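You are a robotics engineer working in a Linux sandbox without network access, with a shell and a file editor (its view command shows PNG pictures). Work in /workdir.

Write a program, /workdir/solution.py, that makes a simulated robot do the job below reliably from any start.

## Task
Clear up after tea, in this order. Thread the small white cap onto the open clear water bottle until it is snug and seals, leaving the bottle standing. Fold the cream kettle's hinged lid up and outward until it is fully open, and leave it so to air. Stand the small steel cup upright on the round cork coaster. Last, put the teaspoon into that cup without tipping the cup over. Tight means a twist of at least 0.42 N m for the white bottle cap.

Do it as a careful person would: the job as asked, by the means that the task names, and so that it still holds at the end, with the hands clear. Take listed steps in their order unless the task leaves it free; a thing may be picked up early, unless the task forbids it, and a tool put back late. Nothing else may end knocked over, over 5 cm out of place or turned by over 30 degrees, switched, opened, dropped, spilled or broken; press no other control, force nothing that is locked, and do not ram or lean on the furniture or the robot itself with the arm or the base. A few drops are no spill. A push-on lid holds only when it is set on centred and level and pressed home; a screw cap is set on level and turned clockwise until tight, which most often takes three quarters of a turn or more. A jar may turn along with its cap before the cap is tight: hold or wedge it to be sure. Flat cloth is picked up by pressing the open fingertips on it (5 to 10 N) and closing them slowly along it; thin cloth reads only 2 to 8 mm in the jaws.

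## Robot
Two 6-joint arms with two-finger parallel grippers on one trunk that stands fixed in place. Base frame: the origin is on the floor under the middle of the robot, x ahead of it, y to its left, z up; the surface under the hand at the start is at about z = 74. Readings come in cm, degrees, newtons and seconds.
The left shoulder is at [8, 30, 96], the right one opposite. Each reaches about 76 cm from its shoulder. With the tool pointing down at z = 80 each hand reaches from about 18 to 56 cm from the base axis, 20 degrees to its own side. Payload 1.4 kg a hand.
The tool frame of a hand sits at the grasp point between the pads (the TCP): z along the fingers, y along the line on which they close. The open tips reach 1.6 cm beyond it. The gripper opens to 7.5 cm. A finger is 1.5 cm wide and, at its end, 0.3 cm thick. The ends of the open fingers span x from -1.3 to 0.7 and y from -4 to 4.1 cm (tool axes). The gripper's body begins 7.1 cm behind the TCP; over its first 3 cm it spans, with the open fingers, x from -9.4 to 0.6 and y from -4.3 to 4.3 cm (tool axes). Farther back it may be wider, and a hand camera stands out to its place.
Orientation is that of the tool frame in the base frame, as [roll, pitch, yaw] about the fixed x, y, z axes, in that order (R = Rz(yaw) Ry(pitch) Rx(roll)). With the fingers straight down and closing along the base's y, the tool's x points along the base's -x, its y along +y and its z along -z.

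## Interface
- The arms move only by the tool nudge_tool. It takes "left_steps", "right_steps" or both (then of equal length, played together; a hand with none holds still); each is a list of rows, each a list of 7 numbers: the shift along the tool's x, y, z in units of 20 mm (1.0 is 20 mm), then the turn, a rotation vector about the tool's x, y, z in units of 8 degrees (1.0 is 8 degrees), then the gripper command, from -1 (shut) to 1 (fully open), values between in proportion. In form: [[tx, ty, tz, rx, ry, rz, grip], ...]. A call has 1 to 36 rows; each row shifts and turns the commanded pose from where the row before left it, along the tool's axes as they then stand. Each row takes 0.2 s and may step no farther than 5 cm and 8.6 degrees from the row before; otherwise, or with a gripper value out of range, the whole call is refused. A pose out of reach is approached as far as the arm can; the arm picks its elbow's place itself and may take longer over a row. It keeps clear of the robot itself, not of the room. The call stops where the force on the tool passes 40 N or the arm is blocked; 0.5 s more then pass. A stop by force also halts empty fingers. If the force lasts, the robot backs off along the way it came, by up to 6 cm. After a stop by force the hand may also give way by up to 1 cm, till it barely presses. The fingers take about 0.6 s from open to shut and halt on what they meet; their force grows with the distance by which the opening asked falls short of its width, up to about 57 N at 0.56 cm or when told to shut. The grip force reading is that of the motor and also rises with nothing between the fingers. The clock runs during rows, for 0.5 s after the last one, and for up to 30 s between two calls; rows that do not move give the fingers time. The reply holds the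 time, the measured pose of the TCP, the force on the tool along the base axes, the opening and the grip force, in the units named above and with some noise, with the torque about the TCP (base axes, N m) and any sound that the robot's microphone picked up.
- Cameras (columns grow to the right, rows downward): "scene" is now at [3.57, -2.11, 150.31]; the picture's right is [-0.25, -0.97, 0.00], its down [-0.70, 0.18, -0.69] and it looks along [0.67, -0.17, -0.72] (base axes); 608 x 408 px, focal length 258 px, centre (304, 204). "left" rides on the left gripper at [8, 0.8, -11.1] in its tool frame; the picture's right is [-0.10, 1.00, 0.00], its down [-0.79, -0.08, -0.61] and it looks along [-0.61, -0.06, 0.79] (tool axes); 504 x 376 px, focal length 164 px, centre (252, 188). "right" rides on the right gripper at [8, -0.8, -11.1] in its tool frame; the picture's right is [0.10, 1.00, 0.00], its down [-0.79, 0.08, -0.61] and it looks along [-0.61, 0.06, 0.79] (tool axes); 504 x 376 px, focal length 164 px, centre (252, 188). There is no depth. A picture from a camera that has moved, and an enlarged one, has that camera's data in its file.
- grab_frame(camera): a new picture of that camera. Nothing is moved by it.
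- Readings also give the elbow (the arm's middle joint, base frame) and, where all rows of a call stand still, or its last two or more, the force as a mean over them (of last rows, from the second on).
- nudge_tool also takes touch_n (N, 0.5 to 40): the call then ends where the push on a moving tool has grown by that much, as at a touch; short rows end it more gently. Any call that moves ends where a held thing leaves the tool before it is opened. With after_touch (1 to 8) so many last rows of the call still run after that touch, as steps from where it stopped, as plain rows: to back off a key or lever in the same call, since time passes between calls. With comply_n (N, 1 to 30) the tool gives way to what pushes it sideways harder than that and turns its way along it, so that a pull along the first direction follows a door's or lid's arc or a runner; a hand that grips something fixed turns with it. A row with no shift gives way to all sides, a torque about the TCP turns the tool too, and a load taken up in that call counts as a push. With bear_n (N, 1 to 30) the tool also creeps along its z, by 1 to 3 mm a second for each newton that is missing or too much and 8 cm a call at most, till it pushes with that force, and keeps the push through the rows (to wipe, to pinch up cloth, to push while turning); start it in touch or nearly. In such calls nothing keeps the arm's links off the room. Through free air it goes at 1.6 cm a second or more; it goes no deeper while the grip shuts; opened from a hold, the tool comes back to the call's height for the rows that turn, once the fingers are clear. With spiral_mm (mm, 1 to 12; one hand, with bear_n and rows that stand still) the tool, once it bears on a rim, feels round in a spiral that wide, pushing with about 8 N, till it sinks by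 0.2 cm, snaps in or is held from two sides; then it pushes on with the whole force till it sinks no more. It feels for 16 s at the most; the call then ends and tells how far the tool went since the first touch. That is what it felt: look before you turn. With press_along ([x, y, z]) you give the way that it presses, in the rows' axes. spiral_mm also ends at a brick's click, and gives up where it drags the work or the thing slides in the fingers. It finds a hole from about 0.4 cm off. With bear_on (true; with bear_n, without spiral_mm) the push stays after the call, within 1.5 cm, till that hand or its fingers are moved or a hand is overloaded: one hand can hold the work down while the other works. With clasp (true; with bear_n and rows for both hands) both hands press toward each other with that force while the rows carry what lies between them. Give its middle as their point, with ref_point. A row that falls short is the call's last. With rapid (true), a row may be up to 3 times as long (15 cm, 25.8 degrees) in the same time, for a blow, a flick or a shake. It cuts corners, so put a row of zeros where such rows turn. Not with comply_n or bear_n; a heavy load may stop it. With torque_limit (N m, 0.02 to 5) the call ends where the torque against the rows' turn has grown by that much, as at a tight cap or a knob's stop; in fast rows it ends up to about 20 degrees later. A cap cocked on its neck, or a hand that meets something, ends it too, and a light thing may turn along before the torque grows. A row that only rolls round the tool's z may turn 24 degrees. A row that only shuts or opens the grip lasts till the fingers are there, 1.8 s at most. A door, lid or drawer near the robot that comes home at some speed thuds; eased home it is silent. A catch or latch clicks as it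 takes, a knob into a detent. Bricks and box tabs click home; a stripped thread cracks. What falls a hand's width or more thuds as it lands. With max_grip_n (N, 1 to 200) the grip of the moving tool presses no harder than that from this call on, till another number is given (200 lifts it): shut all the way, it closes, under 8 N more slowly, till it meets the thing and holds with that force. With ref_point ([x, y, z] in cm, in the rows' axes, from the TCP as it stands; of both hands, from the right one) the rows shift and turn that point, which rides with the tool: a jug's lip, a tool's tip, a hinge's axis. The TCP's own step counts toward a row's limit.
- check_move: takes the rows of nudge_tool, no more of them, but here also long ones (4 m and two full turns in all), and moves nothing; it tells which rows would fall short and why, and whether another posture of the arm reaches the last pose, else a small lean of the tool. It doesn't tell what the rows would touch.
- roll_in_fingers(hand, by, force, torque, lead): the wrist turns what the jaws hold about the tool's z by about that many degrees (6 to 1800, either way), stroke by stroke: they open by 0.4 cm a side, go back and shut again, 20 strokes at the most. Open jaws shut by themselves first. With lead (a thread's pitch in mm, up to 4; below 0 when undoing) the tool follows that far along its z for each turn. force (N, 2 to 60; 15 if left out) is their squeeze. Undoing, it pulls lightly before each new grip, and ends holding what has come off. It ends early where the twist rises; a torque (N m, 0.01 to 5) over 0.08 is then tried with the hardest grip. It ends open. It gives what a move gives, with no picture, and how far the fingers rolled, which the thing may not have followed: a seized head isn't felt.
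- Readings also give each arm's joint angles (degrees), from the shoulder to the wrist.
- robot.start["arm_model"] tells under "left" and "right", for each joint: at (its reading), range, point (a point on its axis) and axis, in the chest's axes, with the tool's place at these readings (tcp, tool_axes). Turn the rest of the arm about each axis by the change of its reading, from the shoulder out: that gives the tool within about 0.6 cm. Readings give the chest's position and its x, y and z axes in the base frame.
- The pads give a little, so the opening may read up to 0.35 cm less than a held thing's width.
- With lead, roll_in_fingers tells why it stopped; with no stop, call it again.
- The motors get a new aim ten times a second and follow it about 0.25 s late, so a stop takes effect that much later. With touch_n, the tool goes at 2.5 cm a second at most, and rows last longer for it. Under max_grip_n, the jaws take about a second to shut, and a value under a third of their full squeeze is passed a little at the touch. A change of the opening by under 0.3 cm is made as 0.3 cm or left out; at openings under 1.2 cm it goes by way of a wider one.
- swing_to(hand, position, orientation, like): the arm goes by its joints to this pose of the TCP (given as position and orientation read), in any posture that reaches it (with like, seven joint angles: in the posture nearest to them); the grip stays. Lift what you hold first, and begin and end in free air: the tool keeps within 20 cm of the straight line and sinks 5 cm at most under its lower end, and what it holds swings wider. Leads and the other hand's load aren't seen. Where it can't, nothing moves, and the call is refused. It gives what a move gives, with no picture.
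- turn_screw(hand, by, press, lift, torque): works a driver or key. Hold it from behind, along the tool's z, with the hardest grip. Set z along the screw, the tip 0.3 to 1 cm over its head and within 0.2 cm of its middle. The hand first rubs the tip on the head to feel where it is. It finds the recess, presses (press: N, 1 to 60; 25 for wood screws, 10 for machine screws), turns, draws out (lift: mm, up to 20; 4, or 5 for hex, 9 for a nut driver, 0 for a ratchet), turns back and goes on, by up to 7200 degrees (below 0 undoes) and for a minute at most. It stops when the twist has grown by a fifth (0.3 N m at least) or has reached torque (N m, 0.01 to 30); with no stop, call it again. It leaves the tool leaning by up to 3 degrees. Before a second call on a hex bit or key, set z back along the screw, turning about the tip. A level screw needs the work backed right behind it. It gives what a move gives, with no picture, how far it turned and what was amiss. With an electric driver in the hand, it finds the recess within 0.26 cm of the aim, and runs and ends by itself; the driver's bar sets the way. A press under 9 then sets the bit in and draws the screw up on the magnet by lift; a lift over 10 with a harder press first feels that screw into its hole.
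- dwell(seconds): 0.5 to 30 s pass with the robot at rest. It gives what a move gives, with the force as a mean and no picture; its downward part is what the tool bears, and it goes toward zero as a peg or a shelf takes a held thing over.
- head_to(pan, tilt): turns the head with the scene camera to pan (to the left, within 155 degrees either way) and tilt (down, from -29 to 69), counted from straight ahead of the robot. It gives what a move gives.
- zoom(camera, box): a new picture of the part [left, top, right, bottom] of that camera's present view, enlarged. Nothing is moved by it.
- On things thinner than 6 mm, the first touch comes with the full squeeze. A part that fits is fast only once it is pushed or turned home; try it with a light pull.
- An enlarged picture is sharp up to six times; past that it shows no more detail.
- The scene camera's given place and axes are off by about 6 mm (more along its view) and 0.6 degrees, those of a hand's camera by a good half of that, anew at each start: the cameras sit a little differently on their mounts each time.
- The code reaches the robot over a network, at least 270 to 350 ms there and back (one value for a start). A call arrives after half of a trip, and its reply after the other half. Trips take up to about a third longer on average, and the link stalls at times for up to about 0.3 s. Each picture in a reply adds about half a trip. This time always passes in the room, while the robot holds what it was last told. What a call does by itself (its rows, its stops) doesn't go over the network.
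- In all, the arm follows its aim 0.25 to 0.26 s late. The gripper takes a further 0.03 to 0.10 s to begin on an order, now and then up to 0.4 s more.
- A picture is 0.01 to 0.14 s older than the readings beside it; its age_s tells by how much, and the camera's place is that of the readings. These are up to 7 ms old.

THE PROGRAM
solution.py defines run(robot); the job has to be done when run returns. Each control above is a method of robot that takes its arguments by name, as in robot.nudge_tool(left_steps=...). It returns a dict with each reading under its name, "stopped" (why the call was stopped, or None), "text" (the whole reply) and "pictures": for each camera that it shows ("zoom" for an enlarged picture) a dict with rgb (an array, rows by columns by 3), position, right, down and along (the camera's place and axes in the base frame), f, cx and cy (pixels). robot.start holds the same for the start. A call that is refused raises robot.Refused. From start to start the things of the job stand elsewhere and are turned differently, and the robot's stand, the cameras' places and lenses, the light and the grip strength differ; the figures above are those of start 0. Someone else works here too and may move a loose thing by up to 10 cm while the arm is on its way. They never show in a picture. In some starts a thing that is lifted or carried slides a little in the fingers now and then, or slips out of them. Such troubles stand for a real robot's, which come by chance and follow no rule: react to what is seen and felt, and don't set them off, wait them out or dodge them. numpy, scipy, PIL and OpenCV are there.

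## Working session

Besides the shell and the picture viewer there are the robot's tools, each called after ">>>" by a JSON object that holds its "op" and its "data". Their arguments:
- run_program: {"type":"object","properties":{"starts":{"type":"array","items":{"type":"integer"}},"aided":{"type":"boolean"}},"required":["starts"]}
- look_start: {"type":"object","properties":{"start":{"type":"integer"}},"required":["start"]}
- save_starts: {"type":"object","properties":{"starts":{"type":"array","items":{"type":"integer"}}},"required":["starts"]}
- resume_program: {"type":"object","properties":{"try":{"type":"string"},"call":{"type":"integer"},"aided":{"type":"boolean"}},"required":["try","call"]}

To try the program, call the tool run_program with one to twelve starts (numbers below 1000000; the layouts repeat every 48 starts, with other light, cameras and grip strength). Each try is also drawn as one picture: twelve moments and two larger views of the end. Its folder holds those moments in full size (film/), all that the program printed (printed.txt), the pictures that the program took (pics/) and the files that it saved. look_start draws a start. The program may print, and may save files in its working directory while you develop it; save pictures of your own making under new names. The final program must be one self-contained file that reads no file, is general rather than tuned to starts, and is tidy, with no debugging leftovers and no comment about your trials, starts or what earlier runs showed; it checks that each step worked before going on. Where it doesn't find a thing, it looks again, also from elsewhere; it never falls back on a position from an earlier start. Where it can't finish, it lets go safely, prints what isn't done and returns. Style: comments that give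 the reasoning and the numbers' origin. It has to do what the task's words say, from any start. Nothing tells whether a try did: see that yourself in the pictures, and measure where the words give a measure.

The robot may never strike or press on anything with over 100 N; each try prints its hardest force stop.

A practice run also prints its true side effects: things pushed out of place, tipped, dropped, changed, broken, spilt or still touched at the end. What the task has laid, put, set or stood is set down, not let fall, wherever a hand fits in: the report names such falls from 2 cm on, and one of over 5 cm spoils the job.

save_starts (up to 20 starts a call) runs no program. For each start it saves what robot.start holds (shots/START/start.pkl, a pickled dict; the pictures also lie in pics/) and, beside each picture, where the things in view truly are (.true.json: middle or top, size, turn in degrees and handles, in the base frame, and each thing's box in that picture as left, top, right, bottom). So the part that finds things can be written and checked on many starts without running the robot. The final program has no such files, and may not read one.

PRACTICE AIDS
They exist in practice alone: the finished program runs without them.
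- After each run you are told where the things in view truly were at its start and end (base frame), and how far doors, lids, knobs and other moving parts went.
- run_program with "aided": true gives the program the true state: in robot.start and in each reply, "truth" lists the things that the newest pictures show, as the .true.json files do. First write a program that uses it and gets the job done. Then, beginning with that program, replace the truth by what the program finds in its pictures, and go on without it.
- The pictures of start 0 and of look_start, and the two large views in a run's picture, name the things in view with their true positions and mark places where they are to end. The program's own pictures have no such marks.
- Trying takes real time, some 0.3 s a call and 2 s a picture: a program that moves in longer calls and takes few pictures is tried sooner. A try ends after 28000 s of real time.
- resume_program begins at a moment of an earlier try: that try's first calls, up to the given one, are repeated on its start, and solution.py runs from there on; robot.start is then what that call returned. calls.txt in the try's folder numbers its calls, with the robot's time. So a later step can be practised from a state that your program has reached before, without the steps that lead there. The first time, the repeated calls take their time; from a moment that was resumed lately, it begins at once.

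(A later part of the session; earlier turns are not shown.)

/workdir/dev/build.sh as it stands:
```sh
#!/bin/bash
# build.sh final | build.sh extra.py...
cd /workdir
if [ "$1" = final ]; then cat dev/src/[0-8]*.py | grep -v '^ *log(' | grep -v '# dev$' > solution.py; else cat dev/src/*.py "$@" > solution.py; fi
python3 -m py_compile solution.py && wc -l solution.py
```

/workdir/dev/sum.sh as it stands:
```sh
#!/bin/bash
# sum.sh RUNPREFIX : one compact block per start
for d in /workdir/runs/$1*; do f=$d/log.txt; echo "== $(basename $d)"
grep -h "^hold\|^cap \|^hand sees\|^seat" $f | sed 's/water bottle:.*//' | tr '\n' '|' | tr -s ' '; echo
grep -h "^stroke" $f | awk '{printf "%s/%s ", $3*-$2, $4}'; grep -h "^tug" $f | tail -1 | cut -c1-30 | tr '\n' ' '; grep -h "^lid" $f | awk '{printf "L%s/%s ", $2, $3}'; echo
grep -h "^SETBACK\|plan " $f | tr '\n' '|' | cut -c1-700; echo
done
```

>>> {"op": "run_program", "data": {"starts": [192,213,216,199,211,220]}}

```text
start 192: the program ran to its end; ended at 450 s after 296 calls; force stops 0; side effects: none; picture: runs/054_start192/film.png
truly, at the start (base frame, cm): water bottle middle [45.2, 2.3, 82.9], turned 82.0 degrees; kettle lid middle [65.2, -9.9, 93.9], turned to -0.0 degrees (shut 0.0, open 82.0); steel cup middle [46.9, -33.3, 76.6], turned 36.0 degrees; coaster middle [47.6, -8.7, 74.3], turned 169.0 degrees; teaspoon middle [36.5, -13.0, 74.7], turned 81.0 degrees; white bottle cap middle [54.9, 16.0, 74.8], turned -180.0 degrees; wipe pack lid middle [69.5, 36.5, 79.0], turned to -0.0 degrees (shut 0.0, open 150.0); wet wipe pack middle [69.5, 36.5, 76.6], turned 112.0 degrees; battery middle [55.5, -56.0, 74.5], turned 90.0 degrees; kettle switch middle [70.4, -19.7, 76.2], turned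 to -0.0 degrees (shut 0.0, open 14.0); battery middle [58.0, -56.0, 74.5], turned -100.0 degrees; kettle middle [68.0, -10.0, 83.8], turned 0.0 degrees; drying cloth middle [72.9, -42.2, 74.1], its own corners [[83.5, -26.3, 74.2], [57.9, -31.3, 74.5], [62.7, -57.2, 74.1], [88.2, -52.1, 74.3]], 100% lying open; used battery box middle [53.0, -65.5, 76.2], turned -180.0 degrees
truly, at the end (base frame, cm): water bottle middle [45.0, 2.4, 82.9], turned 82.0 degrees; kettle lid middle [70.0, -9.8, 99.6], turned to 81.8 degrees (shut 0.0, open 82.0); steel cup middle [47.3, -8.7, 77.2], turned 38.0 degrees; coaster middle [47.6, -8.7, 74.3], turned 169.0 degrees; teaspoon middle [48.7, -11.3, 79.4], turned 116.0 degrees; white bottle cap middle [45.0, 2.4, 91.3], turned 93.0 degrees; battery middle [55.5, -56.0, 74.5], turned 90.0 degrees; battery middle [58.0, -56.0, 74.5], turned -100.0 degrees; used battery box middle [53.0, -65.5, 76.2], turned -180.0 degrees
truly, parts that move: kettle lid turns from 0 (shut) to 82 (open) degrees: -0 at the start, -0 to 82 on the way, 81.8 at the end; wipe pack lid turns from 0 (shut) to 150 (open) degrees: -0 at the start, -0 to -0 on the way, -0 at the end; kettle switch turns from 0 (shut) to 14 (open) degrees: -0 at the start, -0 to -0 on the way, 0 at the end
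All is done.

start 213: the program ran to its end; ended at 466 s after 302 calls; force stops 0; side effects: none; picture: runs/054_start213/film.png
truly, at the start (base frame, cm): water bottle middle [44.6, 7.3, 82.9], turned 152.0 degrees; kettle lid middle [64.6, 8.1, 93.9], turned to -0.0 degrees (shut 0.0, open 82.0); steel cup middle [59.2, -20.6, 76.6], turned -69.0 degrees; coaster middle [50.3, -3.2, 74.3], turned -55.0 degrees; teaspoon middle [33.9, -6.5, 74.7], turned -58.0 degrees; white bottle cap middle [38.9, 19.1, 74.8], turned -135.0 degrees; wipe pack lid middle [37.5, 53.8, 79.0], turned to -0.0 degrees (shut 0.0, open 150.0); wet wipe pack middle [37.4, 53.7, 76.6], turned 157.0 degrees; steel flask middle [63.0, 52.9, 84.6], turned 105.0 degrees; kettle middle [66.6, 10.0, 83.8], turned 45.0 degrees; blue bottle cap middle [76.2, 32.2, 89.8], turned -135.0 degrees; frosted bottle middle [76.2, 32.2, 82.1], turned -135.0 degrees; white strainer collar middle [55.5, 64.5, 75.8], turned -135.0 degrees; crumpled wipe middle [48.7, 71.2, 74.8], its own corners [[51.7, 77.5, 74.5], [43.8, 73.5, 75.0], [44.7, 64.2, 74.9], [55.6, 76.0, 74.3]], 51% lying open
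truly, at the end (base frame, cm): water bottle middle [45.2, 7.6, 82.9], turned 153.0 degrees; kettle lid middle [67.9, 11.6, 99.6], turned to 82.0 degrees (shut 0.0, open 82.0); steel cup middle [50.0, -3.0, 77.2], turned -52.0 degrees; coaster middle [50.3, -3.2, 74.3], turned -55.0 degrees; teaspoon middle [52.9, -3.2, 79.4], turned -180.0 degrees; wipe pack lid middle [37.5, 53.8, 79.0], turned to -0.0 degrees (shut 0.0, open 150.0); wet wipe pack middle [37.4, 53.7, 76.6], turned 157.0 degrees; white bottle cap middle [45.2, 7.6, 91.3], turned 137.0 degrees; steel flask middle [63.0, 52.9, 84.6], turned 105.0 degrees; white strainer collar middle [55.5, 64.5, 75.8], turned -135.0 degrees
truly, parts that move: kettle lid turns from 0 (shut) to 82 (open) degrees: -0 at the start, -0 to 82 on the way, 82 at the end; wipe pack lid turns from 0 (shut) to 150 (open) degrees: -0 at the start, -0 to -0 on the way, -0 at the end; kettle switch turns from 0 (shut) to 14 (open) degrees: -0 at the start, -0 to -0 on the way, -0 at the end
All is done.

start 216: the program ran to its end; ended at 477 s after 308 calls; force stops 0; side effects: none; picture: runs/054_start216/film.png
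truly, at the start (base frame, cm): water bottle middle [47.6, 11.0, 82.9], turned 82.0 degrees; kettle lid middle [71.0, -4.9, 93.9], turned to -0.0 degrees (shut 0.0, open 82.0); steel cup middle [50.1, -30.9, 76.6], turned 149.0 degrees; coaster middle [51.9, -0.1, 74.3], turned 85.0 degrees; teaspoon middle [35.9, -3.6, 74.7], turned 33.0 degrees; white bottle cap middle [60.7, 21.0, 74.8], turned -180.0 degrees; battery middle [60.5, -51.0, 74.5], turned 90.0 degrees; used battery box middle [58.0, -60.5, 76.2], turned -180.0 degrees; wipe pack lid middle [74.5, 41.5, 79.0], turned to -0.0 degrees (shut 0.0, open 150.0); wet wipe pack middle [74.5, 41.5, 76.6], turned 112.0 degrees; drying cloth middle [77.9, -37.2, 74.1], its own corners [[88.5, -21.3, 74.2], [62.9, -26.3, 74.5], [67.7, -52.2, 74.1], [93.2, -47.1, 74.3]], 100% lying open; kettle switch middle [76.2, -14.7, 76.2], turned to -0.0 degrees (shut 0.0, open 14.0); kettle middle [73.8, -5.0, 83.8], turned 0.0 degrees
truly, at the end (base frame, cm): water bottle middle [48.0, 11.3, 82.9], turned 79.0 degrees; kettle lid middle [76.1, -5.1, 99.6], turned to 81.7 degrees (shut 0.0, open 82.0); steel cup middle [51.3, 0.1, 77.2], turned 150.0 degrees; coaster middle [51.9, -0.1, 74.3], turned 85.0 degrees; teaspoon middle [54.2, 0.4, 79.5], turned 178.0 degrees; white bottle cap middle [48.0, 11.3, 91.3], turned 110.0 degrees; battery middle [60.5, -51.0, 74.5], turned 90.0 degrees
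truly, parts that move: kettle lid turns from 0 (shut) to 82 (open) degrees: -0 at the start, -0 to 82 on the way, 81.7 at the end; wipe pack lid turns from 0 (shut) to 150 (open) degrees: -0 at the start, -0 to -0 on the way, -0 at the end; kettle switch turns from 0 (shut) to 14 (open) degrees: -0 at the start, -0 to -0 on the way, 0 at the end
All is done.

start 199: the program ran to its end; ended at 505 s after 327 calls; force stops 0; side effects: none; picture: runs/054_start199/film.png
truly, at the start (base frame, cm): water bottle middle [47.9, 19.0, 82.9], turned 147.0 degrees; kettle lid middle [69.5, -4.9, 93.9], turned to -0.0 degrees (shut 0.0, open 82.0); steel cup middle [57.3, -26.0, 76.6], turned 154.0 degrees; coaster middle [54.8, -2.4, 74.3], turned 3.0 degrees; teaspoon middle [30.5, -10.5, 74.7], turned -151.0 degrees; white bottle cap middle [59.2, 21.0, 74.8], turned -180.0 degrees; used battery box middle [58.0, -60.5, 76.2], turned -180.0 degrees; wipe pack lid middle [74.5, 41.5, 79.0], turned to -0.0 degrees (shut 0.0, open 150.0); wet wipe pack middle [74.5, 41.5, 76.6], turned 112.0 degrees; kettle switch middle [74.7, -14.7, 76.2], turned to -0.0 degrees (shut 0.0, open 14.0); drying cloth middle [77.9, -37.2, 74.1], its own corners [[88.5, -21.3, 74.2], [62.9, -26.3, 74.5], [67.7, -52.2, 74.1], [93.2, -47.1, 74.3]], 100% lying open; kettle middle [72.3, -5.0, 83.8], turned 0.0 degrees
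truly, at the end (base frame, cm): water bottle middle [48.1, 19.0, 82.9], turned 143.0 degrees; kettle lid middle [74.5, -5.1, 99.6], turned to 81.8 degrees (shut 0.0, open 82.0); steel cup middle [54.7, -3.0, 77.2], turned -130.0 degrees; coaster middle [54.8, -2.4, 74.3], turned 3.0 degrees; teaspoon middle [54.8, -0.1, 79.4], turned -90.0 degrees; white bottle cap middle [48.1, 19.0, 91.3], turned 129.0 degrees; battery middle [60.5, -51.0, 74.5], turned 90.0 degrees; used battery box middle [58.0, -60.5, 76.2], turned -180.0 degrees; battery middle [63.0, -51.0, 74.5], turned -100.0 degrees
truly, parts that move: kettle lid turns from 0 (shut) to 82 (open) degrees: -0 at the start, -0 to 82 on the way, 81.8 at the end; wipe pack lid turns from 0 (shut) to 150 (open) degrees: -0 at the start, -0 to -0 on the way, -0 at the end; kettle switch turns from 0 (shut) to 14 (open) degrees: -0 at the start, -0 to -0 on the way, 0 at the end
All is done.

start 211: the program ran to its end; ended at 491 s after 315 calls; force stops 0; side effects: none; picture: runs/054_start211/film.png
truly, at the start (base frame, cm): water bottle middle [50.1, 8.7, 82.9], turned -3.0 degrees; kettle lid middle [69.9, -9.9, 93.9], turned to -0.0 degrees (shut 0.0, open 82.0); steel cup middle [50.6, -29.4, 76.6], turned 163.0 degrees; coaster middle [54.4, -10.0, 74.3], turned 105.0 degrees; teaspoon middle [39.5, -9.9, 74.7], turned -146.0 degrees; white bottle cap middle [59.6, 16.0, 74.8], turned -180.0 degrees; battery middle [60.5, -56.0, 74.5], turned 90.0 degrees; wipe pack lid middle [74.5, 36.5, 79.0], turned to -0.0 degrees (shut 0.0, open 150.0); battery middle [63.0, -56.0, 74.5], turned -100.0 degrees; wet wipe pack middle [74.5, 36.5, 76.6], turned 112.0 degrees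; kettle switch middle [75.1, -19.7, 76.2], turned to -0.0 degrees (shut 0.0, open 14.0); kettle middle [72.7, -10.0, 83.8], turned 0.0 degrees; used battery box middle [58.0, -65.5, 76.2], turned -180.0 degrees; drying cloth middle [77.9, -42.2, 74.1], its own corners [[88.5, -26.3, 74.2], [62.9, -31.3, 74.5], [67.7, -57.2, 74.1], [93.2, -52.1, 74.3]], 100% lying open
truly, at the end (base frame, cm): water bottle middle [50.3, 8.9, 82.9], turned -3.0 degrees; kettle lid middle [74.8, -9.9, 99.6], turned to 81.9 degrees (shut 0.0, open 82.0); steel cup middle [54.1, -9.5, 77.2], turned 161.0 degrees; coaster middle [54.4, -10.0, 74.3], turned 105.0 degrees; teaspoon middle [54.2, -6.6, 79.4], turned -92.0 degrees; white bottle cap middle [50.3, 8.9, 91.3], turned 100.0 degrees; battery middle [60.5, -56.0, 74.5], turned 90.0 degrees
truly, parts that move: kettle lid turns from 0 (shut) to 82 (open) degrees: -0 at the start, -0 to 82 on the way, 81.9 at the end; wipe pack lid turns from 0 (shut) to 150 (open) degrees: -0 at the start, -0 to -0 on the way, -0 at the end; kettle switch turns from 0 (shut) to 14 (open) degrees: -0 at the start, -0 to -0 on the way, 0 at the end
All is done.

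start 220: the program ran to its end; ended at 456 s after 303 calls; force stops 0; side effects: none; picture: runs/054_start220/film.png
truly, at the start (base frame, cm): water bottle middle [28.4, 14.1, 82.9], turned 12.0 degrees; kettle lid middle [58.2, -4.9, 93.9], turned to -0.0 degrees (shut 0.0, open 82.0); steel cup middle [42.3, -27.9, 76.6], turned -90.0 degrees; coaster middle [41.5, -6.5, 74.3], turned 151.0 degrees; teaspoon middle [28.4, -1.0, 74.7], turned -113.0 degrees; white bottle cap middle [47.9, 21.0, 74.8], turned -180.0 degrees; kettle switch middle [63.4, -14.7, 76.2], turned to -0.0 degrees (shut 0.0, open 14.0); battery middle [60.5, -51.0, 74.5], turned 90.0 degrees; kettle middle [61.0, -5.0, 83.8], turned 0.0 degrees; battery middle [63.0, -51.0, 74.5], turned -100.0 degrees; wipe pack lid middle [74.5, 41.5, 79.0], turned to -0.0 degrees (shut 0.0, open 150.0); used battery box middle [58.0, -60.5, 76.2], turned -180.0 degrees; wet wipe pack middle [74.5, 41.5, 76.6], turned 112.0 degrees; drying cloth middle [77.9, -37.2, 74.1], its own corners [[88.5, -21.3, 74.2], [62.9, -26.3, 74.5], [67.7, -52.2, 74.1], [93.2, -47.1, 74.3]], 100% lying open
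truly, at the end (base frame, cm): water bottle middle [28.3, 14.4, 82.9], turned 8.0 degrees; kettle lid middle [63.0, -4.7, 99.6], turned to 81.9 degrees (shut 0.0, open 82.0); steel cup middle [40.7, -6.5, 77.2], turned -44.0 degrees; coaster middle [41.5, -6.5, 74.3], turned 151.0 degrees; teaspoon middle [41.8, -3.8, 79.5], turned -105.0 degrees; white bottle cap middle [28.3, 14.4, 91.3], turned 71.0 degrees; battery middle [60.5, -51.0, 74.5], turned 90.0 degrees; used battery box middle [58.0, -60.5, 76.2], turned -180.0 degrees; battery middle [63.0, -51.0, 74.5], turned -100.0 degrees
truly, parts that move: kettle lid turns from 0 (shut) to 82 (open) degrees: -0 at the start, -0 to 82 on the way, 81.9 at the end; kettle switch turns from 0 (shut) to 14 (open) degrees: -0 at the start, -0 to -0 on the way, 0 at the end; wipe pack lid turns from 0 (shut) to 150 (open) degrees: -0 at the start, -0 to -0 on the way, -0 at the end
All is done.
```

```bash
cd /workdir && dev/sum.sh 054 | grep -v "^hold" | cut -c1-220; grep -h "^handle" runs/054*/log.txt | awk '{print $3}' | tr '\n' ' '; echo; cp -r dev/src dev/src_v13; dev/build.sh final && python3 dev/lint.py; awk 'length>120' solution.py | wc -l; grep -n -i "start [0-9]\|trial\|debug\|truth\|open(\|pickle\|log(\|tr(" solution.py; grep -n "print(" solution.py
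```

```text
== 054_start192
104.95/0.09 103.89/0.03 104.36/0.08 103.89/0.13 19.17/0.79 4.81/0.86 tug 16.0 3.34 2.17 None L76.0/0.38 L76.0/0.38 L82.0/0.84 L82.0/0.83 L82.0/0.85 
cup plan right -60.0 0.0 -1.0 0.0 2.1|spoon plan right 0.0 25.0 120.0 1.91|

== 054_start199
120.19/0.1 118.97/0.11 119.18/0.12 87.85/0.77 4.77/0.73 tug 18.0 3.46 2.14 None L74.0/0.18 L74.0/0.18 L82.0/0.91 L82.0/0.91 L82.0/0.91 
cup plan right 45.0 0.0 1.0 75.0 2.85|spoon plan right 180.0 0.0 -90.0 1.28|

== 054_start211
109.88/0.13 109.34/0.08 109.73/0.04 106.94/0.54 7.9/0.75 4.48/0.92 tug 20.0 3.31 2.18 None L70.0/0.33 L70.0/0.32 L82.0/0.88 L82.0/0.87 L82.0/0.87 
cup plan right -90.0 0.0 -1.0 0.0 2.24|spoon plan right 180.0 0.0 -90.0 1.49|

== 054_start213
119.55/0.09 119.38/0.11 119.26/0.1 86.23/0.8 4.13/0.77 tug 18.0 3.77 2.23 None L64.0/0.3 L64.0/0.29 L82.0/0.87 L84.0/0.88 L84.0/0.88 
cup plan right -60.0 0.0 -1.0 15.0 2.85|spoon plan right 180.0 0.0 -180.0 2.54|

== 054_start216
125.13/0.08 124.23/0.11 123.81/0.11 62.73/0.72 4.42/0.8 tug 20.0 3.29 2.16 None L70.0/0.25 L68.0/0.25 L82.0/0.92 L82.0/0.92 L82.0/0.93 
cup plan right -60.0 0.0 -1.0 0.0 2.55|spoon plan left 180.0 0.0 -180.0 2.93|

== 054_start220
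119.45/0.09 119.06/0.05 119.23/0.13 88.07/0.83 4.01/0.85 tug 24.0 3.97 2.17 None L70.0/0.18 L70.0/0.18 L84.0/0.82 L84.0/0.81 L84.0/0.81 
cup plan right 0.0 0.0 1.0 45.0 2.85|spoon plan right 180.0 15.0 -105.0 2.67|

0.96 0.96 0.91 0.96 0.93 0.96 
1799 solution.py
undefined []
0
260:        log = np.log(cv2.GaussianBlur(self.rgb.astype(np.float32), (0, 0), 0.7) + 6)
342:    light = sample(np.log(view.rgb[..., :2].sum(-1, dtype=np.float32) + 10), pixels)
909:            reply = getattr(self.robot, name)(**arguments)
1602:def is_open(rig):
1791:                print("All is done.")
1796:            print(f"Setback: {setback}.")
1799:    print(f"Not done: {'; '.join(step.name for step in to_do)}.")
```

>>> {"op": "run_program", "data": {"starts": [36,37,38,39,40,41]}}

```text
start 36: the program ran to its end; ended at 923 s after 619 calls; force stops 0; side effects: none; picture: runs/055_start36/film.png
truly, at the start (base frame, cm): water bottle middle [61.5, 13.0, 82.9], turned 178.0 degrees; kettle lid middle [71.2, -4.9, 93.9], turned to -0.0 degrees (shut 0.0, open 82.0); steel cup middle [48.6, -28.6, 76.6], turned -6.0 degrees; coaster middle [45.4, 2.6, 74.3], turned 135.0 degrees; teaspoon middle [40.4, -16.6, 74.7], turned -100.0 degrees; white bottle cap middle [60.9, 21.0, 74.8], turned -180.0 degrees; battery middle [60.5, -51.0, 74.5], turned 90.0 degrees; battery middle [63.0, -51.0, 74.5], turned -100.0 degrees; used battery box middle [58.0, -60.5, 76.2], turned -180.0 degrees; wipe pack lid middle [74.5, 41.5, 79.0], turned to -0.0 degrees (shut 0.0, open 150.0); wet wipe pack middle [74.5, 41.5, 76.6], turned 112.0 degrees; drying cloth middle [77.9, -37.2, 74.1], its own corners [[88.5, -21.3, 74.2], [62.9, -26.3, 74.5], [67.7, -52.2, 74.1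], [93.2, -47.1, 74.3]], 100% lying open; kettle switch middle [76.4, -14.7, 76.2], turned to -0.0 degrees (shut 0.0, open 14.0); kettle middle [74.0, -5.0, 83.8], turned 0.0 degrees
truly, at the end (base frame, cm): water bottle middle [60.9, 7.4, 82.9], turned 175.0 degrees; kettle lid middle [76.2, -5.0, 99.6], turned to 81.7 degrees (shut 0.0, open 82.0); steel cup middle [44.9, 2.2, 77.2], turned -6.0 degrees; coaster middle [45.4, 2.6, 74.3], turned 135.0 degrees; teaspoon middle [45.3, 5.2, 79.5], turned -106.0 degrees; battery middle [60.5, -51.0, 74.5], turned 90.0 degrees; used battery box middle [58.0, -60.5, 76.2], turned -180.0 degrees; battery middle [63.0, -51.0, 74.5], turned -100.0 degrees
truly, parts that move: kettle lid turns from 0 (shut) to 82 (open) degrees: -0 at the start, -0 to 82 on the way, 81.7 at the end; wipe pack lid turns from 0 (shut) to 150 (open) degrees: -0 at the start, -0 to -0 on the way, -0 at the end; kettle switch turns from 0 (shut) to 14 (open) degrees: -0 at the start, -0 to -0 on the way, 0 at the end
Setback: the cap isn't on the neck.
Setback: the cap isn't to be seen.
All is done.

start 37: the program ran to its end; ended at 464 s after 304 calls; force stops 0; side effects: none; picture: runs/055_start37/film.png
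truly, at the start (base frame, cm): water bottle middle [45.4, 11.7, 82.9], turned -89.0 degrees; kettle lid middle [61.3, -6.1, 93.9], turned to -0.0 degrees (shut 0.0, open 82.0); steel cup middle [39.9, -26.0, 76.6], turned 166.0 degrees; coaster middle [44.0, -5.9, 74.3], turned 135.0 degrees; teaspoon middle [30.6, -7.5, 74.7], turned -108.0 degrees; white bottle cap middle [51.0, 19.8, 74.8], turned -180.0 degrees; kettle switch middle [66.5, -15.9, 76.2], turned to -0.0 degrees (shut 0.0, open 14.0); used battery box middle [58.0, -55.5, 76.2], turned -180.0 degrees; kettle middle [64.1, -6.2, 83.8], turned 0.0 degrees; wipe pack lid middle [74.5, 46.5, 79.0], turned to -0.0 degrees (shut 0.0, open 150.0); wet wipe pack middle [74.5, 46.5, 76.6], turned 112.0 degrees; drying cloth middle [77.9, -32.2, 74.1], its own corners [[88.5, -16.3, 74.2], [62.9, -21.3, 74.5], [67.7, -47.2, 74.1], [93.2, -42.1, 74.3]], 100% lying open
truly, at the end (base frame, cm): water bottle middle [45.4, 11.9, 82.9], turned -94.0 degrees; kettle lid middle [66.2, -6.0, 99.6], turned to 81.8 degrees (shut 0.0, open 82.0); steel cup middle [43.1, -5.9, 77.2], turned -167.0 degrees; coaster middle [44.0, -5.9, 74.3], turned 135.0 degrees; teaspoon middle [44.0, -3.2, 79.4], turned -106.0 degrees; white bottle cap middle [45.4, 11.9, 91.3], turned -145.0 degrees; battery middle [60.5, -46.0, 74.5], turned 90.0 degrees; used battery box middle [58.0, -55.5, 76.2], turned -180.0 degrees; battery middle [63.0, -46.0, 74.5], turned -100.0 degrees
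truly, parts that move: kettle lid turns from 0 (shut) to 82 (open) degrees: -0 at the start, -0 to 82 on the way, 81.8 at the end; kettle switch turns from 0 (shut) to 14 (open) degrees: -0 at the start, -0 to -0 on the way, 0 at the end; wipe pack lid turns from 0 (shut) to 150 (open) degrees: -0 at the start, -0 to -0 on the way, -0 at the end
All is done.

start 38: the program ran to its end; ended at 480 s after 305 calls; force stops 0; side effects: none; picture: runs/055_start38/film.png
truly, at the start (base frame, cm): water bottle middle [34.7, 21.3, 82.9], turned 30.0 degrees; kettle lid middle [57.8, -4.9, 93.9], turned to -0.0 degrees (shut 0.0, open 82.0); steel cup middle [43.3, -21.8, 76.6], turned 21.0 degrees; coaster middle [40.3, 7.2, 74.3], turned 11.0 degrees; teaspoon middle [33.2, -12.7, 74.7], turned 105.0 degrees; white bottle cap middle [47.5, 21.0, 74.8], turned -180.0 degrees; kettle switch middle [63.0, -14.7, 76.2], turned to -0.0 degrees (shut 0.0, open 14.0); battery middle [60.5, -51.0, 74.5], turned 90.0 degrees; kettle middle [60.6, -5.0, 83.8], turned 0.0 degrees; used battery box middle [58.0, -60.5, 76.2], turned -180.0 degrees; wipe pack lid middle [74.5, 41.5, 79.0], turned to -0.0 degrees (shut 0.0, open 150.0); wet wipe pack middle [74.5, 41.5, 76.6], turned 112.0 degrees; drying cloth middle [77.9, -37.2, 74.1], its own corners [[88.5, -21.3, 74.2], [62.9, -26.3, 74.5], [67.7, -52.2, 74.1], [93.2, -47.1, 74.3]], 100% lying open
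truly, at the end (base frame, cm): water bottle middle [34.7, 21.3, 82.9], turned 28.0 degrees; kettle lid middle [62.7, -4.7, 99.6], turned to 81.8 degrees (shut 0.0, open 82.0); steel cup middle [40.0, 6.9, 77.2], turned 22.0 degrees; coaster middle [40.3, 7.2, 74.3], turned 11.0 degrees; teaspoon middle [42.9, 6.7, 79.4], turned -179.0 degrees; white bottle cap middle [34.7, 21.3, 91.3], turned -143.0 degrees; battery middle [60.5, -51.0, 74.5], turned 90.0 degrees; used battery box middle [58.0, -60.5, 76.2], turned -180.0 degrees; battery middle [63.0, -51.0, 74.5], turned -100.0 degrees
truly, parts that move: kettle lid turns from 0 (shut) to 82 (open) degrees: -0 at the start, -0 to 82 on the way, 81.8 at the end; kettle switch turns from 0 (shut) to 14 (open) degrees: -0 at the start, -0 to -0 on the way, 0 at the end; wipe pack lid turns from 0 (shut) to 150 (open) degrees: -0 at the start, -0 to -0 on the way, -0 at the end
All is done.

start 39: the program ran to its end; ended at 483 s after 331 calls; force stops 0; side effects: none; picture: runs/055_start39/film.png
truly, at the start (base frame, cm): water bottle middle [50.6, 6.1, 82.9], turned 33.0 degrees; kettle lid middle [61.5, -9.9, 93.9], turned to -0.0 degrees (shut 0.0, open 82.0); steel cup middle [38.6, -31.8, 76.6], turned 133.0 degrees; coaster middle [43.4, -6.5, 74.3], turned -110.0 degrees; teaspoon middle [28.2, -16.5, 74.7], turned 126.0 degrees; white bottle cap middle [51.2, 16.0, 74.8], turned -180.0 degrees; kettle switch middle [66.7, -19.7, 76.2], turned to -0.0 degrees (shut 0.0, open 14.0); wipe pack lid middle [69.5, 36.5, 79.0], turned to -0.0 degrees (shut 0.0, open 150.0); kettle middle [64.3, -10.0, 83.8], turned 0.0 degrees; wet wipe pack middle [69.5, 36.5, 76.6],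 turned 112.0 degrees; battery middle [55.5, -56.0, 74.5], turned 90.0 degrees; battery middle [58.0, -56.0, 74.5], turned -100.0 degrees; drying cloth middle [72.9, -42.2, 74.1], its own corners [[83.5, -26.3, 74.2], [57.9, -31.3, 74.5], [62.7, -57.2, 74.1], [88.2, -52.1, 74.3]], 100% lying open; used battery box middle [53.0, -65.5, 76.2], turned -180.0 degrees
truly, at the end (base frame, cm): water bottle middle [50.7, 6.3, 82.9], turned 34.0 degrees; kettle lid middle [66.3, -9.7, 99.6], turned to 81.8 degrees (shut 0.0, open 82.0); steel cup middle [42.9, -6.6, 77.2], turned 133.0 degrees; coaster middle [43.4, -6.5, 74.3], turned -110.0 degrees; teaspoon middle [45.8, -6.2, 79.4], turned -169.0 degrees; white bottle cap middle [50.7, 6.3, 91.3], turned 160.0 degrees; battery middle [55.5, -56.0, 74.5], turned 90.0 degrees; battery middle [58.0, -56.0, 74.5], turned -100.0 degrees; used battery box middle [53.0, -65.5, 76.2], turned -180.0 degrees
truly, parts that move: kettle lid turns from 0 (shut) to 82 (open) degrees: -0 at the start, -0 to 82 on the way, 81.8 at the end; kettle switch turns from 0 (shut) to 14 (open) degrees: -0 at the start, -0 to -0 on the way, 0 at the end; wipe pack lid turns from 0 (shut) to 150 (open) degrees: -0 at the start, -0 to -0 on the way, -0 at the end
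Setback: the spoon isn't where it was.
All is done.

start 40: the program ran to its end; ended at 487 s after 329 calls; force stops 0; side effects: none; picture: runs/055_start40/film.png
truly, at the start (base frame, cm): water bottle middle [37.3, 11.7, 82.9], turned 165.0 degrees; kettle lid middle [61.7, -9.9, 93.9], turned to -0.0 degrees (shut 0.0, open 82.0); steel cup middle [53.6, -36.6, 76.6], turned -75.0 degrees; coaster middle [44.1, -6.8, 74.3], turned -121.0 degrees; teaspoon middle [34.4, -10.0, 74.7], turned -90.0 degrees; white bottle cap middle [51.4, 16.0, 74.8], turned -180.0 degrees; kettle switch middle [66.9, -19.7, 76.2], turned to -0.0 degrees (shut 0.0, open 14.0); kettle middle [64.5, -10.0, 83.8], turned 0.0 degrees; battery middle [65.5, -56.0, 74.5], turned 90.0 degrees; battery middle [68.0, -56.0, 74.5], turned -100.0 degrees; wipe pack lid middle [79.5, 36.5, 79.0], turned to -0.0 degrees (shut 0.0, open 150.0); wet wipe pack middle [79.5, 36.5, 76.6], turned 112.0 degrees; used battery box middle [63.0, -65.5, 76.2], turned -180.0 degrees
truly, at the end (base frame, cm): water bottle middle [37.5, 11.7, 82.9], turned 165.0 degrees; kettle lid middle [66.5, -9.7, 99.6], turned to 81.8 degrees (shut 0.0, open 82.0); steel cup middle [42.9, -6.8, 77.2], turned -61.0 degrees; coaster middle [44.1, -6.8, 74.3], turned -121.0 degrees; teaspoon middle [43.6, -4.0, 79.4], turned -107.0 degrees; white bottle cap middle [37.5, 11.7, 91.3], turned 124.0 degrees
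truly, parts that move: kettle lid turns from 0 (shut) to 82 (open) degrees: -0 at the start, -0 to 82 on the way, 81.8 at the end; kettle switch turns from 0 (shut) to 14 (open) degrees: -0 at the start, -0 to -0 on the way, 0 at the end; wipe pack lid turns from 0 (shut) to 150 (open) degrees: -0 at the start, -0 to -0 on the way, -0 at the end
Setback: the spoon isn't between the fingers.
All is done.

start 41: the program ran to its end; ended at 534 s after 346 calls; force stops 0; side effects: none; picture: runs/055_start41/film.png
truly, at the start (base frame, cm): water bottle middle [49.9, 6.2, 82.9], turned 21.0 degrees; kettle lid middle [69.0, -4.9, 93.9], turned to -0.0 degrees (shut 0.0, open 82.0); steel cup middle [55.5, -31.2, 76.6], turned 63.0 degrees; coaster middle [46.0, -6.3, 74.3], turned 83.0 degrees; teaspoon middle [31.8, 0.7, 74.7], turned -129.0 degrees; white bottle cap middle [58.7, 21.0, 74.8], turned -180.0 degrees; battery middle [60.5, -51.0, 74.5], turned 90.0 degrees; battery middle [63.0, -51.0, 74.5], turned -100.0 degrees; used battery box middle [58.0, -60.5, 76.2], turned -180.0 degrees; wipe pack lid middle [74.5, 41.5, 79.0], turned to -0.0 degrees (shut 0.0, open 150.0); wet wipe pack middle [74.5, 41.5, 76.6], turned 112.0 degrees; kettle switch middle [74.2, -14.7, 76.2], turned to -0.0 degrees (shut 0.0, open 14.0); kettle middle [71.8, -5.0, 83.8], turned 0.0 degrees; drying cloth middle [77.9, -37.2, 74.1], its own corners [[88.5, -21.3, 74.2], [62.9, -26.3, 74.5], [67.7, -52.2, 74.1], [93.2, -47.1, 74.3]], 100% lying open
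truly, at the end (base frame, cm): water bottle middle [50.2, 6.5, 82.9], turned 17.0 degrees; kettle lid middle [73.8, -4.9, 99.6], turned to 81.8 degrees (shut 0.0, open 82.0); steel cup middle [46.1, -6.4, 77.2], turned 75.0 degrees; coaster middle [46.0, -6.3, 74.3], turned 83.0 degrees; teaspoon middle [48.7, -5.1, 79.4], turned -147.0 degrees; white bottle cap middle [50.2, 6.5, 91.3], turned 121.0 degrees; used battery box middle [58.0, -60.5, 76.2], turned -180.0 degrees
truly, parts that move: kettle lid turns from 0 (shut) to 82 (open) degrees: -0 at the start, -0 to 82 on the way, 81.8 at the end; wipe pack lid turns from 0 (shut) to 150 (open) degrees: -0 at the start, -0 to -0 on the way, -0 at the end; kettle switch turns from 0 (shut) to 14 (open) degrees: -0 at the start, -0 to -0 on the way, 0 at the end
Setback: the spoon slipped out of the fingers.
All is done.
```

View /workdir/runs/055_start36/film.png

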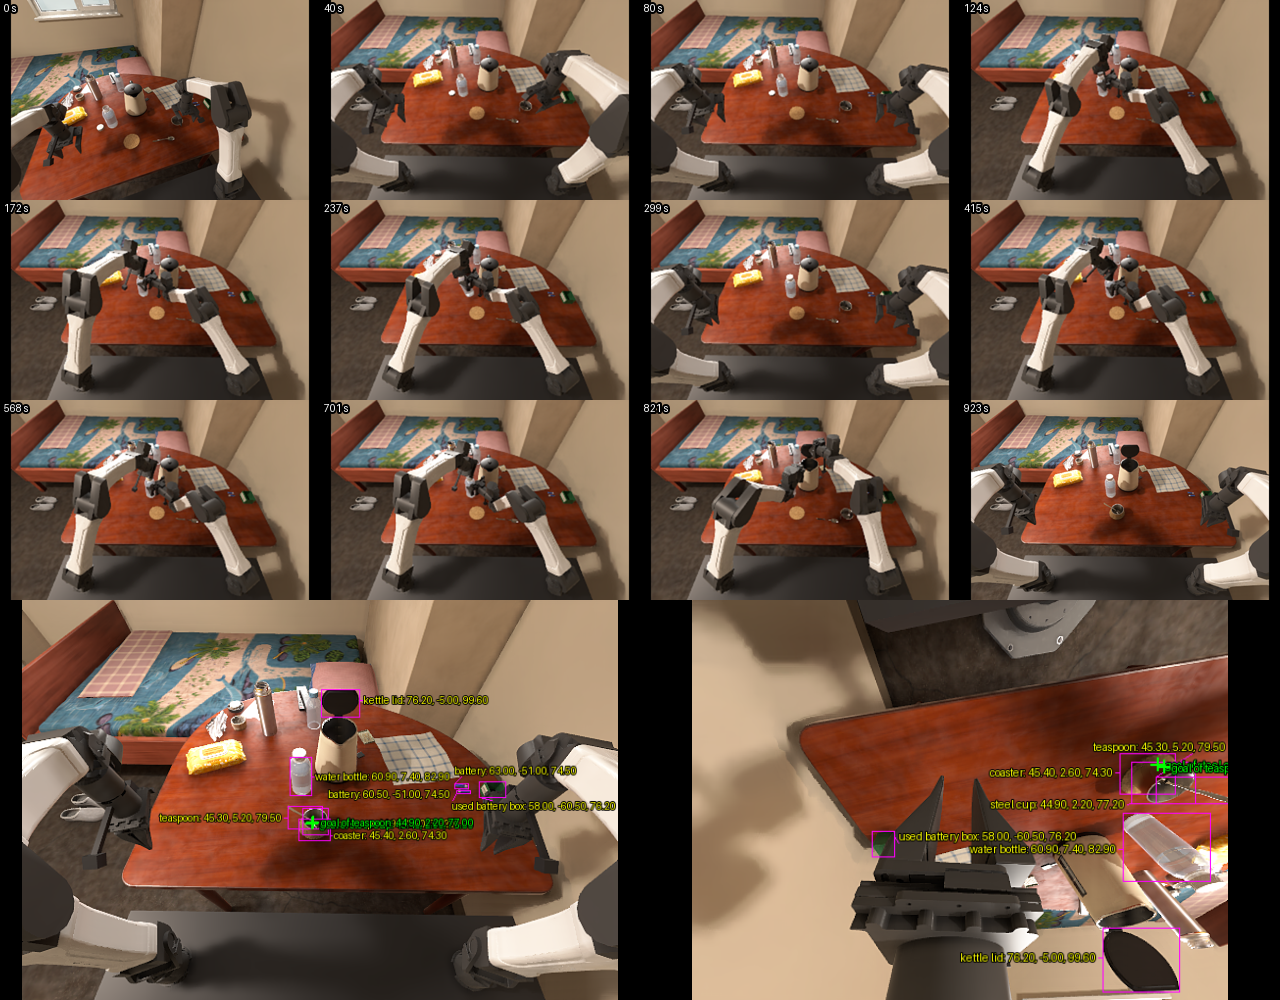

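```bash
cd /workdir && cp solution.py dev/final_v13.py; ls runs/055_start36 runs/055_start36/film; ls runs/055_start36/pics | wc -l; cat runs/055_start36/printed.txt; head -5 runs/055_start36/calls.txt | cut -c1-200; awk '{print $1,$2,$3,$4,$5,$6}' runs/055_start36/calls.txt | sed -n 40,70p
```

```text
runs/055_start36:
calls.txt
film
film.png
pics
printed.txt
solution.py

runs/055_start36/film:
00_0s.png
01_40s.png
02_80s.png
03_124s.png
04_172s.png
05_237s.png
06_299s.png
07_415s.png
08_568s.png
09_701s.png
10_821s.png
11_923s.png
288
Setback: the cap isn't on the neck.
Setback: the cap isn't to be seen.
All is done.
1 2.1 s nudge_tool
2 4.4 s nudge_tool
3 6.6 s nudge_tool
4 8.9 s nudge_tool
5 10.4 s head_to
40 65.0 s zoom  
41 65.6 s zoom  
42 66.1 s zoom  
43 66.7 s zoom  
44 67.1 s zoom  
45 67.7 s zoom  
46 68.2 s zoom  
47 72.6 s zoom  
48 73.1 s zoom  
49 73.6 s zoom  
50 74.1 s zoom  
51 74.6 s zoom  
52 75.1 s zoom  
53 75.6 s zoom  
54 76.1 s zoom  
55 76.5 s zoom  
56 80.2 s nudge_tool  
57 87.2 s nudge_tool  
58 88.2 s nudge_tool  
59 88.6 s zoom  
60 90.0 s nudge_tool  
61 91.0 s nudge_tool  
62 92.0 s nudge_tool  
63 92.3 s grab_frame  
64 92.8 s zoom  
65 93.3 s zoom  
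66 94.5 s nudge_tool  
67 95.5 s nudge_tool  
68 97.8 s nudge_tool  
69 99.0 s nudge_tool  
70 100.7 s nudge_tool  
```

```bash
cd /workdir && ls runs/055_start36/pics/*.png | awk -F/ '{printf "%s ", $4}' | cut -c1-2500; echo; grep -n "" runs/055_start36/calls.txt | awk '{c[$4]++} END{for(k in c) print k,c[k]}'; dev/build.sh
```

```text
000_left.png 000_right.png 000_scene.png 007_scene.png 008_zoom.png 009_zoom.png 010_left.png 012_left.png 015_left.png 017_left.png 020_left.png 022_left.png 025_left.png 027_right.png 030_right.png 032_right.png 035_right.png 037_right.png 040_right.png 043_right.png 045_zoom.png 046_zoom.png 047_zoom.png 049_zoom.png 050_zoom.png 051_zoom.png 052_zoom.png 053_zoom.png 054_zoom.png 055_zoom.png 056_zoom.png 058_zoom.png 059_zoom.png 060_zoom.png 061_zoom.png 062_zoom.png 063_zoom.png 064_zoom.png 065_zoom.png 071_zoom.png 075_right.png 077_zoom.png 078_zoom.png 085_zoom.png 090_left.png 091_zoom.png 093_left.png 094_zoom.png 100_zoom.png 103_zoom.png 194_zoom.png 195_zoom.png 196_zoom.png 197_zoom.png 198_zoom.png 210_zoom.png 211_zoom.png 212_zoom.png 213_zoom.png 214_zoom.png 215_zoom.png 216_zoom.png 217_zoom.png 219_left.png 220_left.png 224_right.png 225_right.png 226_zoom.png 227_zoom.png 228_zoom.png 231_left.png 232_left.png 236_right.png 237_right.png 240_left.png 241_left.png 245_right.png 246_right.png 247_zoom.png 248_zoom.png 249_zoom.png 252_zoom.png 253_zoom.png 254_zoom.png 255_zoom.png 256_zoom.png 257_zoom.png 258_zoom.png 259_zoom.png 260_zoom.png 261_zoom.png 265_zoom.png 268_right.png 269_zoom.png 270_zoom.png 274_zoom.png 546_zoom.png 547_zoom.png 548_zoom.png 549_zoom.png 550_zoom.png 551_zoom.png 552_zoom.png 553_zoom.png 554_zoom.png 556_zoom.png 559_zoom.png 603_zoom.png 604_zoom.png 605_zoom.png 606_zoom.png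 607_zoom.png 608_zoom.png 611_right.png 612_zoom.png 614_right.png 615_zoom.png 619_zoom.png 621_right.png 622_zoom.png 623_zoom.png 633_right.png 634_zoom.png 636_zoom.png 637_zoom.png 638_zoom.png 639_zoom.png 640_zoom.png 641_zoom.png 644_right.png 645_zoom.png 647_right.png 648_zoom.png 655_zoom.png 657_right.png 658_zoom.png 659_zoom.png 667_zoom.png 668_zoom.png 669_zoom.png 670_zoom.png 671_zoom.png 672_zoom.png 673_zoom.png 

zoom 103
swing_to 2
grab_frame 38
head_to 1
dwell 4
nudge_tool 471
1870 solution.py
```

>>> {"op": "run_program", "data": {"starts": [36,40], "aided": true}}

```text
start 36: the program ran to its end; ended at 630 s after 425 calls; force stops 0; side effects: none; picture: runs/056_start36/film.png
truly, at the start (base frame, cm): water bottle middle [61.5, 13.0, 82.9], turned 178.0 degrees; kettle lid middle [71.2, -4.9, 93.9], turned to -0.0 degrees (shut 0.0, open 82.0); steel cup middle [48.6, -28.6, 76.6], turned -6.0 degrees; coaster middle [45.4, 2.6, 74.3], turned 135.0 degrees; teaspoon middle [40.4, -16.6, 74.7], turned -100.0 degrees; white bottle cap middle [60.9, 21.0, 74.8], turned -180.0 degrees; battery middle [60.5, -51.0, 74.5], turned 90.0 degrees; battery middle [63.0, -51.0, 74.5], turned -100.0 degrees; used battery box middle [58.0, -60.5, 76.2], turned -180.0 degrees; wipe pack lid middle [74.5, 41.5, 79.0], turned to -0.0 degrees (shut 0.0, open 150.0); wet wipe pack middle [74.5, 41.5, 76.6], turned 112.0 degrees; drying cloth middle [77.9, -37.2, 74.1], its own corners [[88.5, -21.3, 74.2], [62.9, -26.3, 74.5], [67.7, -52.2, 74.1], [93.2, -47.1, 74.3]], 100% lying open; kettle switch middle [76.4, -14.7, 76.2], turned to -0.0 degrees (shut 0.0, open 14.0); kettle middle [74.0, -5.0, 83.8], turned 0.0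 degrees
truly, at the end (base frame, cm): water bottle middle [59.8, 7.7, 82.9], turned 174.0 degrees; kettle lid middle [75.9, -4.8, 99.6], turned to 81.9 degrees (shut 0.0, open 82.0); steel cup middle [44.8, 2.1, 77.2], turned -2.0 degrees; coaster middle [45.4, 2.6, 74.3], turned 135.0 degrees; teaspoon middle [45.4, 5.0, 79.4], turned -106.0 degrees; battery middle [60.5, -51.0, 74.5], turned 90.0 degrees; used battery box middle [58.0, -60.5, 76.2], turned -180.0 degrees; battery middle [63.0, -51.0, 74.5], turned -100.0 degrees; white bottle cap middle [59.8, 7.7, 91.3], turned -173.0 degrees
truly, parts that move: kettle lid turns from 0 (shut) to 82 (open) degrees: -0 at the start, -0 to 82 on the way, 81.9 at the end; wipe pack lid turns from 0 (shut) to 150 (open) degrees: -0 at the start, -0 to -0 on the way, -0 at the end; kettle switch turns from 0 (shut) to 14 (open) degrees: -0 at the start, -0 to -0 on the way, 0 at the end
Setback: the cap isn't on the neck.
Setback: the cap isn't to be seen.
All is done.

start 40: the program ran to its end; ended at 495 s after 339 calls; force stops 0; side effects: none; picture: runs/056_start40/film.png
truly, at the start (base frame, cm): water bottle middle [37.3, 11.7, 82.9], turned 165.0 degrees; kettle lid middle [61.7, -9.9, 93.9], turned to -0.0 degrees (shut 0.0, open 82.0); steel cup middle [53.6, -36.6, 76.6], turned -75.0 degrees; coaster middle [44.1, -6.8, 74.3], turned -121.0 degrees; teaspoon middle [34.4, -10.0, 74.7], turned -90.0 degrees; white bottle cap middle [51.4, 16.0, 74.8], turned -180.0 degrees; kettle switch middle [66.9, -19.7, 76.2], turned to -0.0 degrees (shut 0.0, open 14.0); kettle middle [64.5, -10.0, 83.8], turned 0.0 degrees; battery middle [65.5, -56.0, 74.5], turned 90.0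 degrees; battery middle [68.0, -56.0, 74.5], turned -100.0 degrees; wipe pack lid middle [79.5, 36.5, 79.0], turned to -0.0 degrees (shut 0.0, open 150.0); wet wipe pack middle [79.5, 36.5, 76.6], turned 112.0 degrees; used battery box middle [63.0, -65.5, 76.2], turned -180.0 degrees
truly, at the end (base frame, cm): water bottle middle [37.5, 11.7, 82.9], turned 167.0 degrees; kettle lid middle [66.6, -10.0, 99.6], turned to 81.7 degrees (shut 0.0, open 82.0); steel cup middle [43.3, -6.8, 77.2], turned -58.0 degrees; coaster middle [44.1, -6.8, 74.3], turned -121.0 degrees; teaspoon middle [44.2, -4.0, 79.4], turned -107.0 degrees; white bottle cap middle [37.5, 11.7, 91.3], turned 136.0 degrees
truly, parts that move: kettle lid turns from 0 (shut) to 82 (open) degrees: -0 at the start, -0 to 82 on the way, 81.7 at the end; kettle switch turns from 0 (shut) to 14 (open) degrees: -0 at the start, -0 to -0 on the way, 0 at the end; wipe pack lid turns from 0 (shut) to 150 (open) degrees: -0 at the start, -0 to -0 on the way, -0 at the end
Setback: the spoon isn't between the fingers.
All is done.
```

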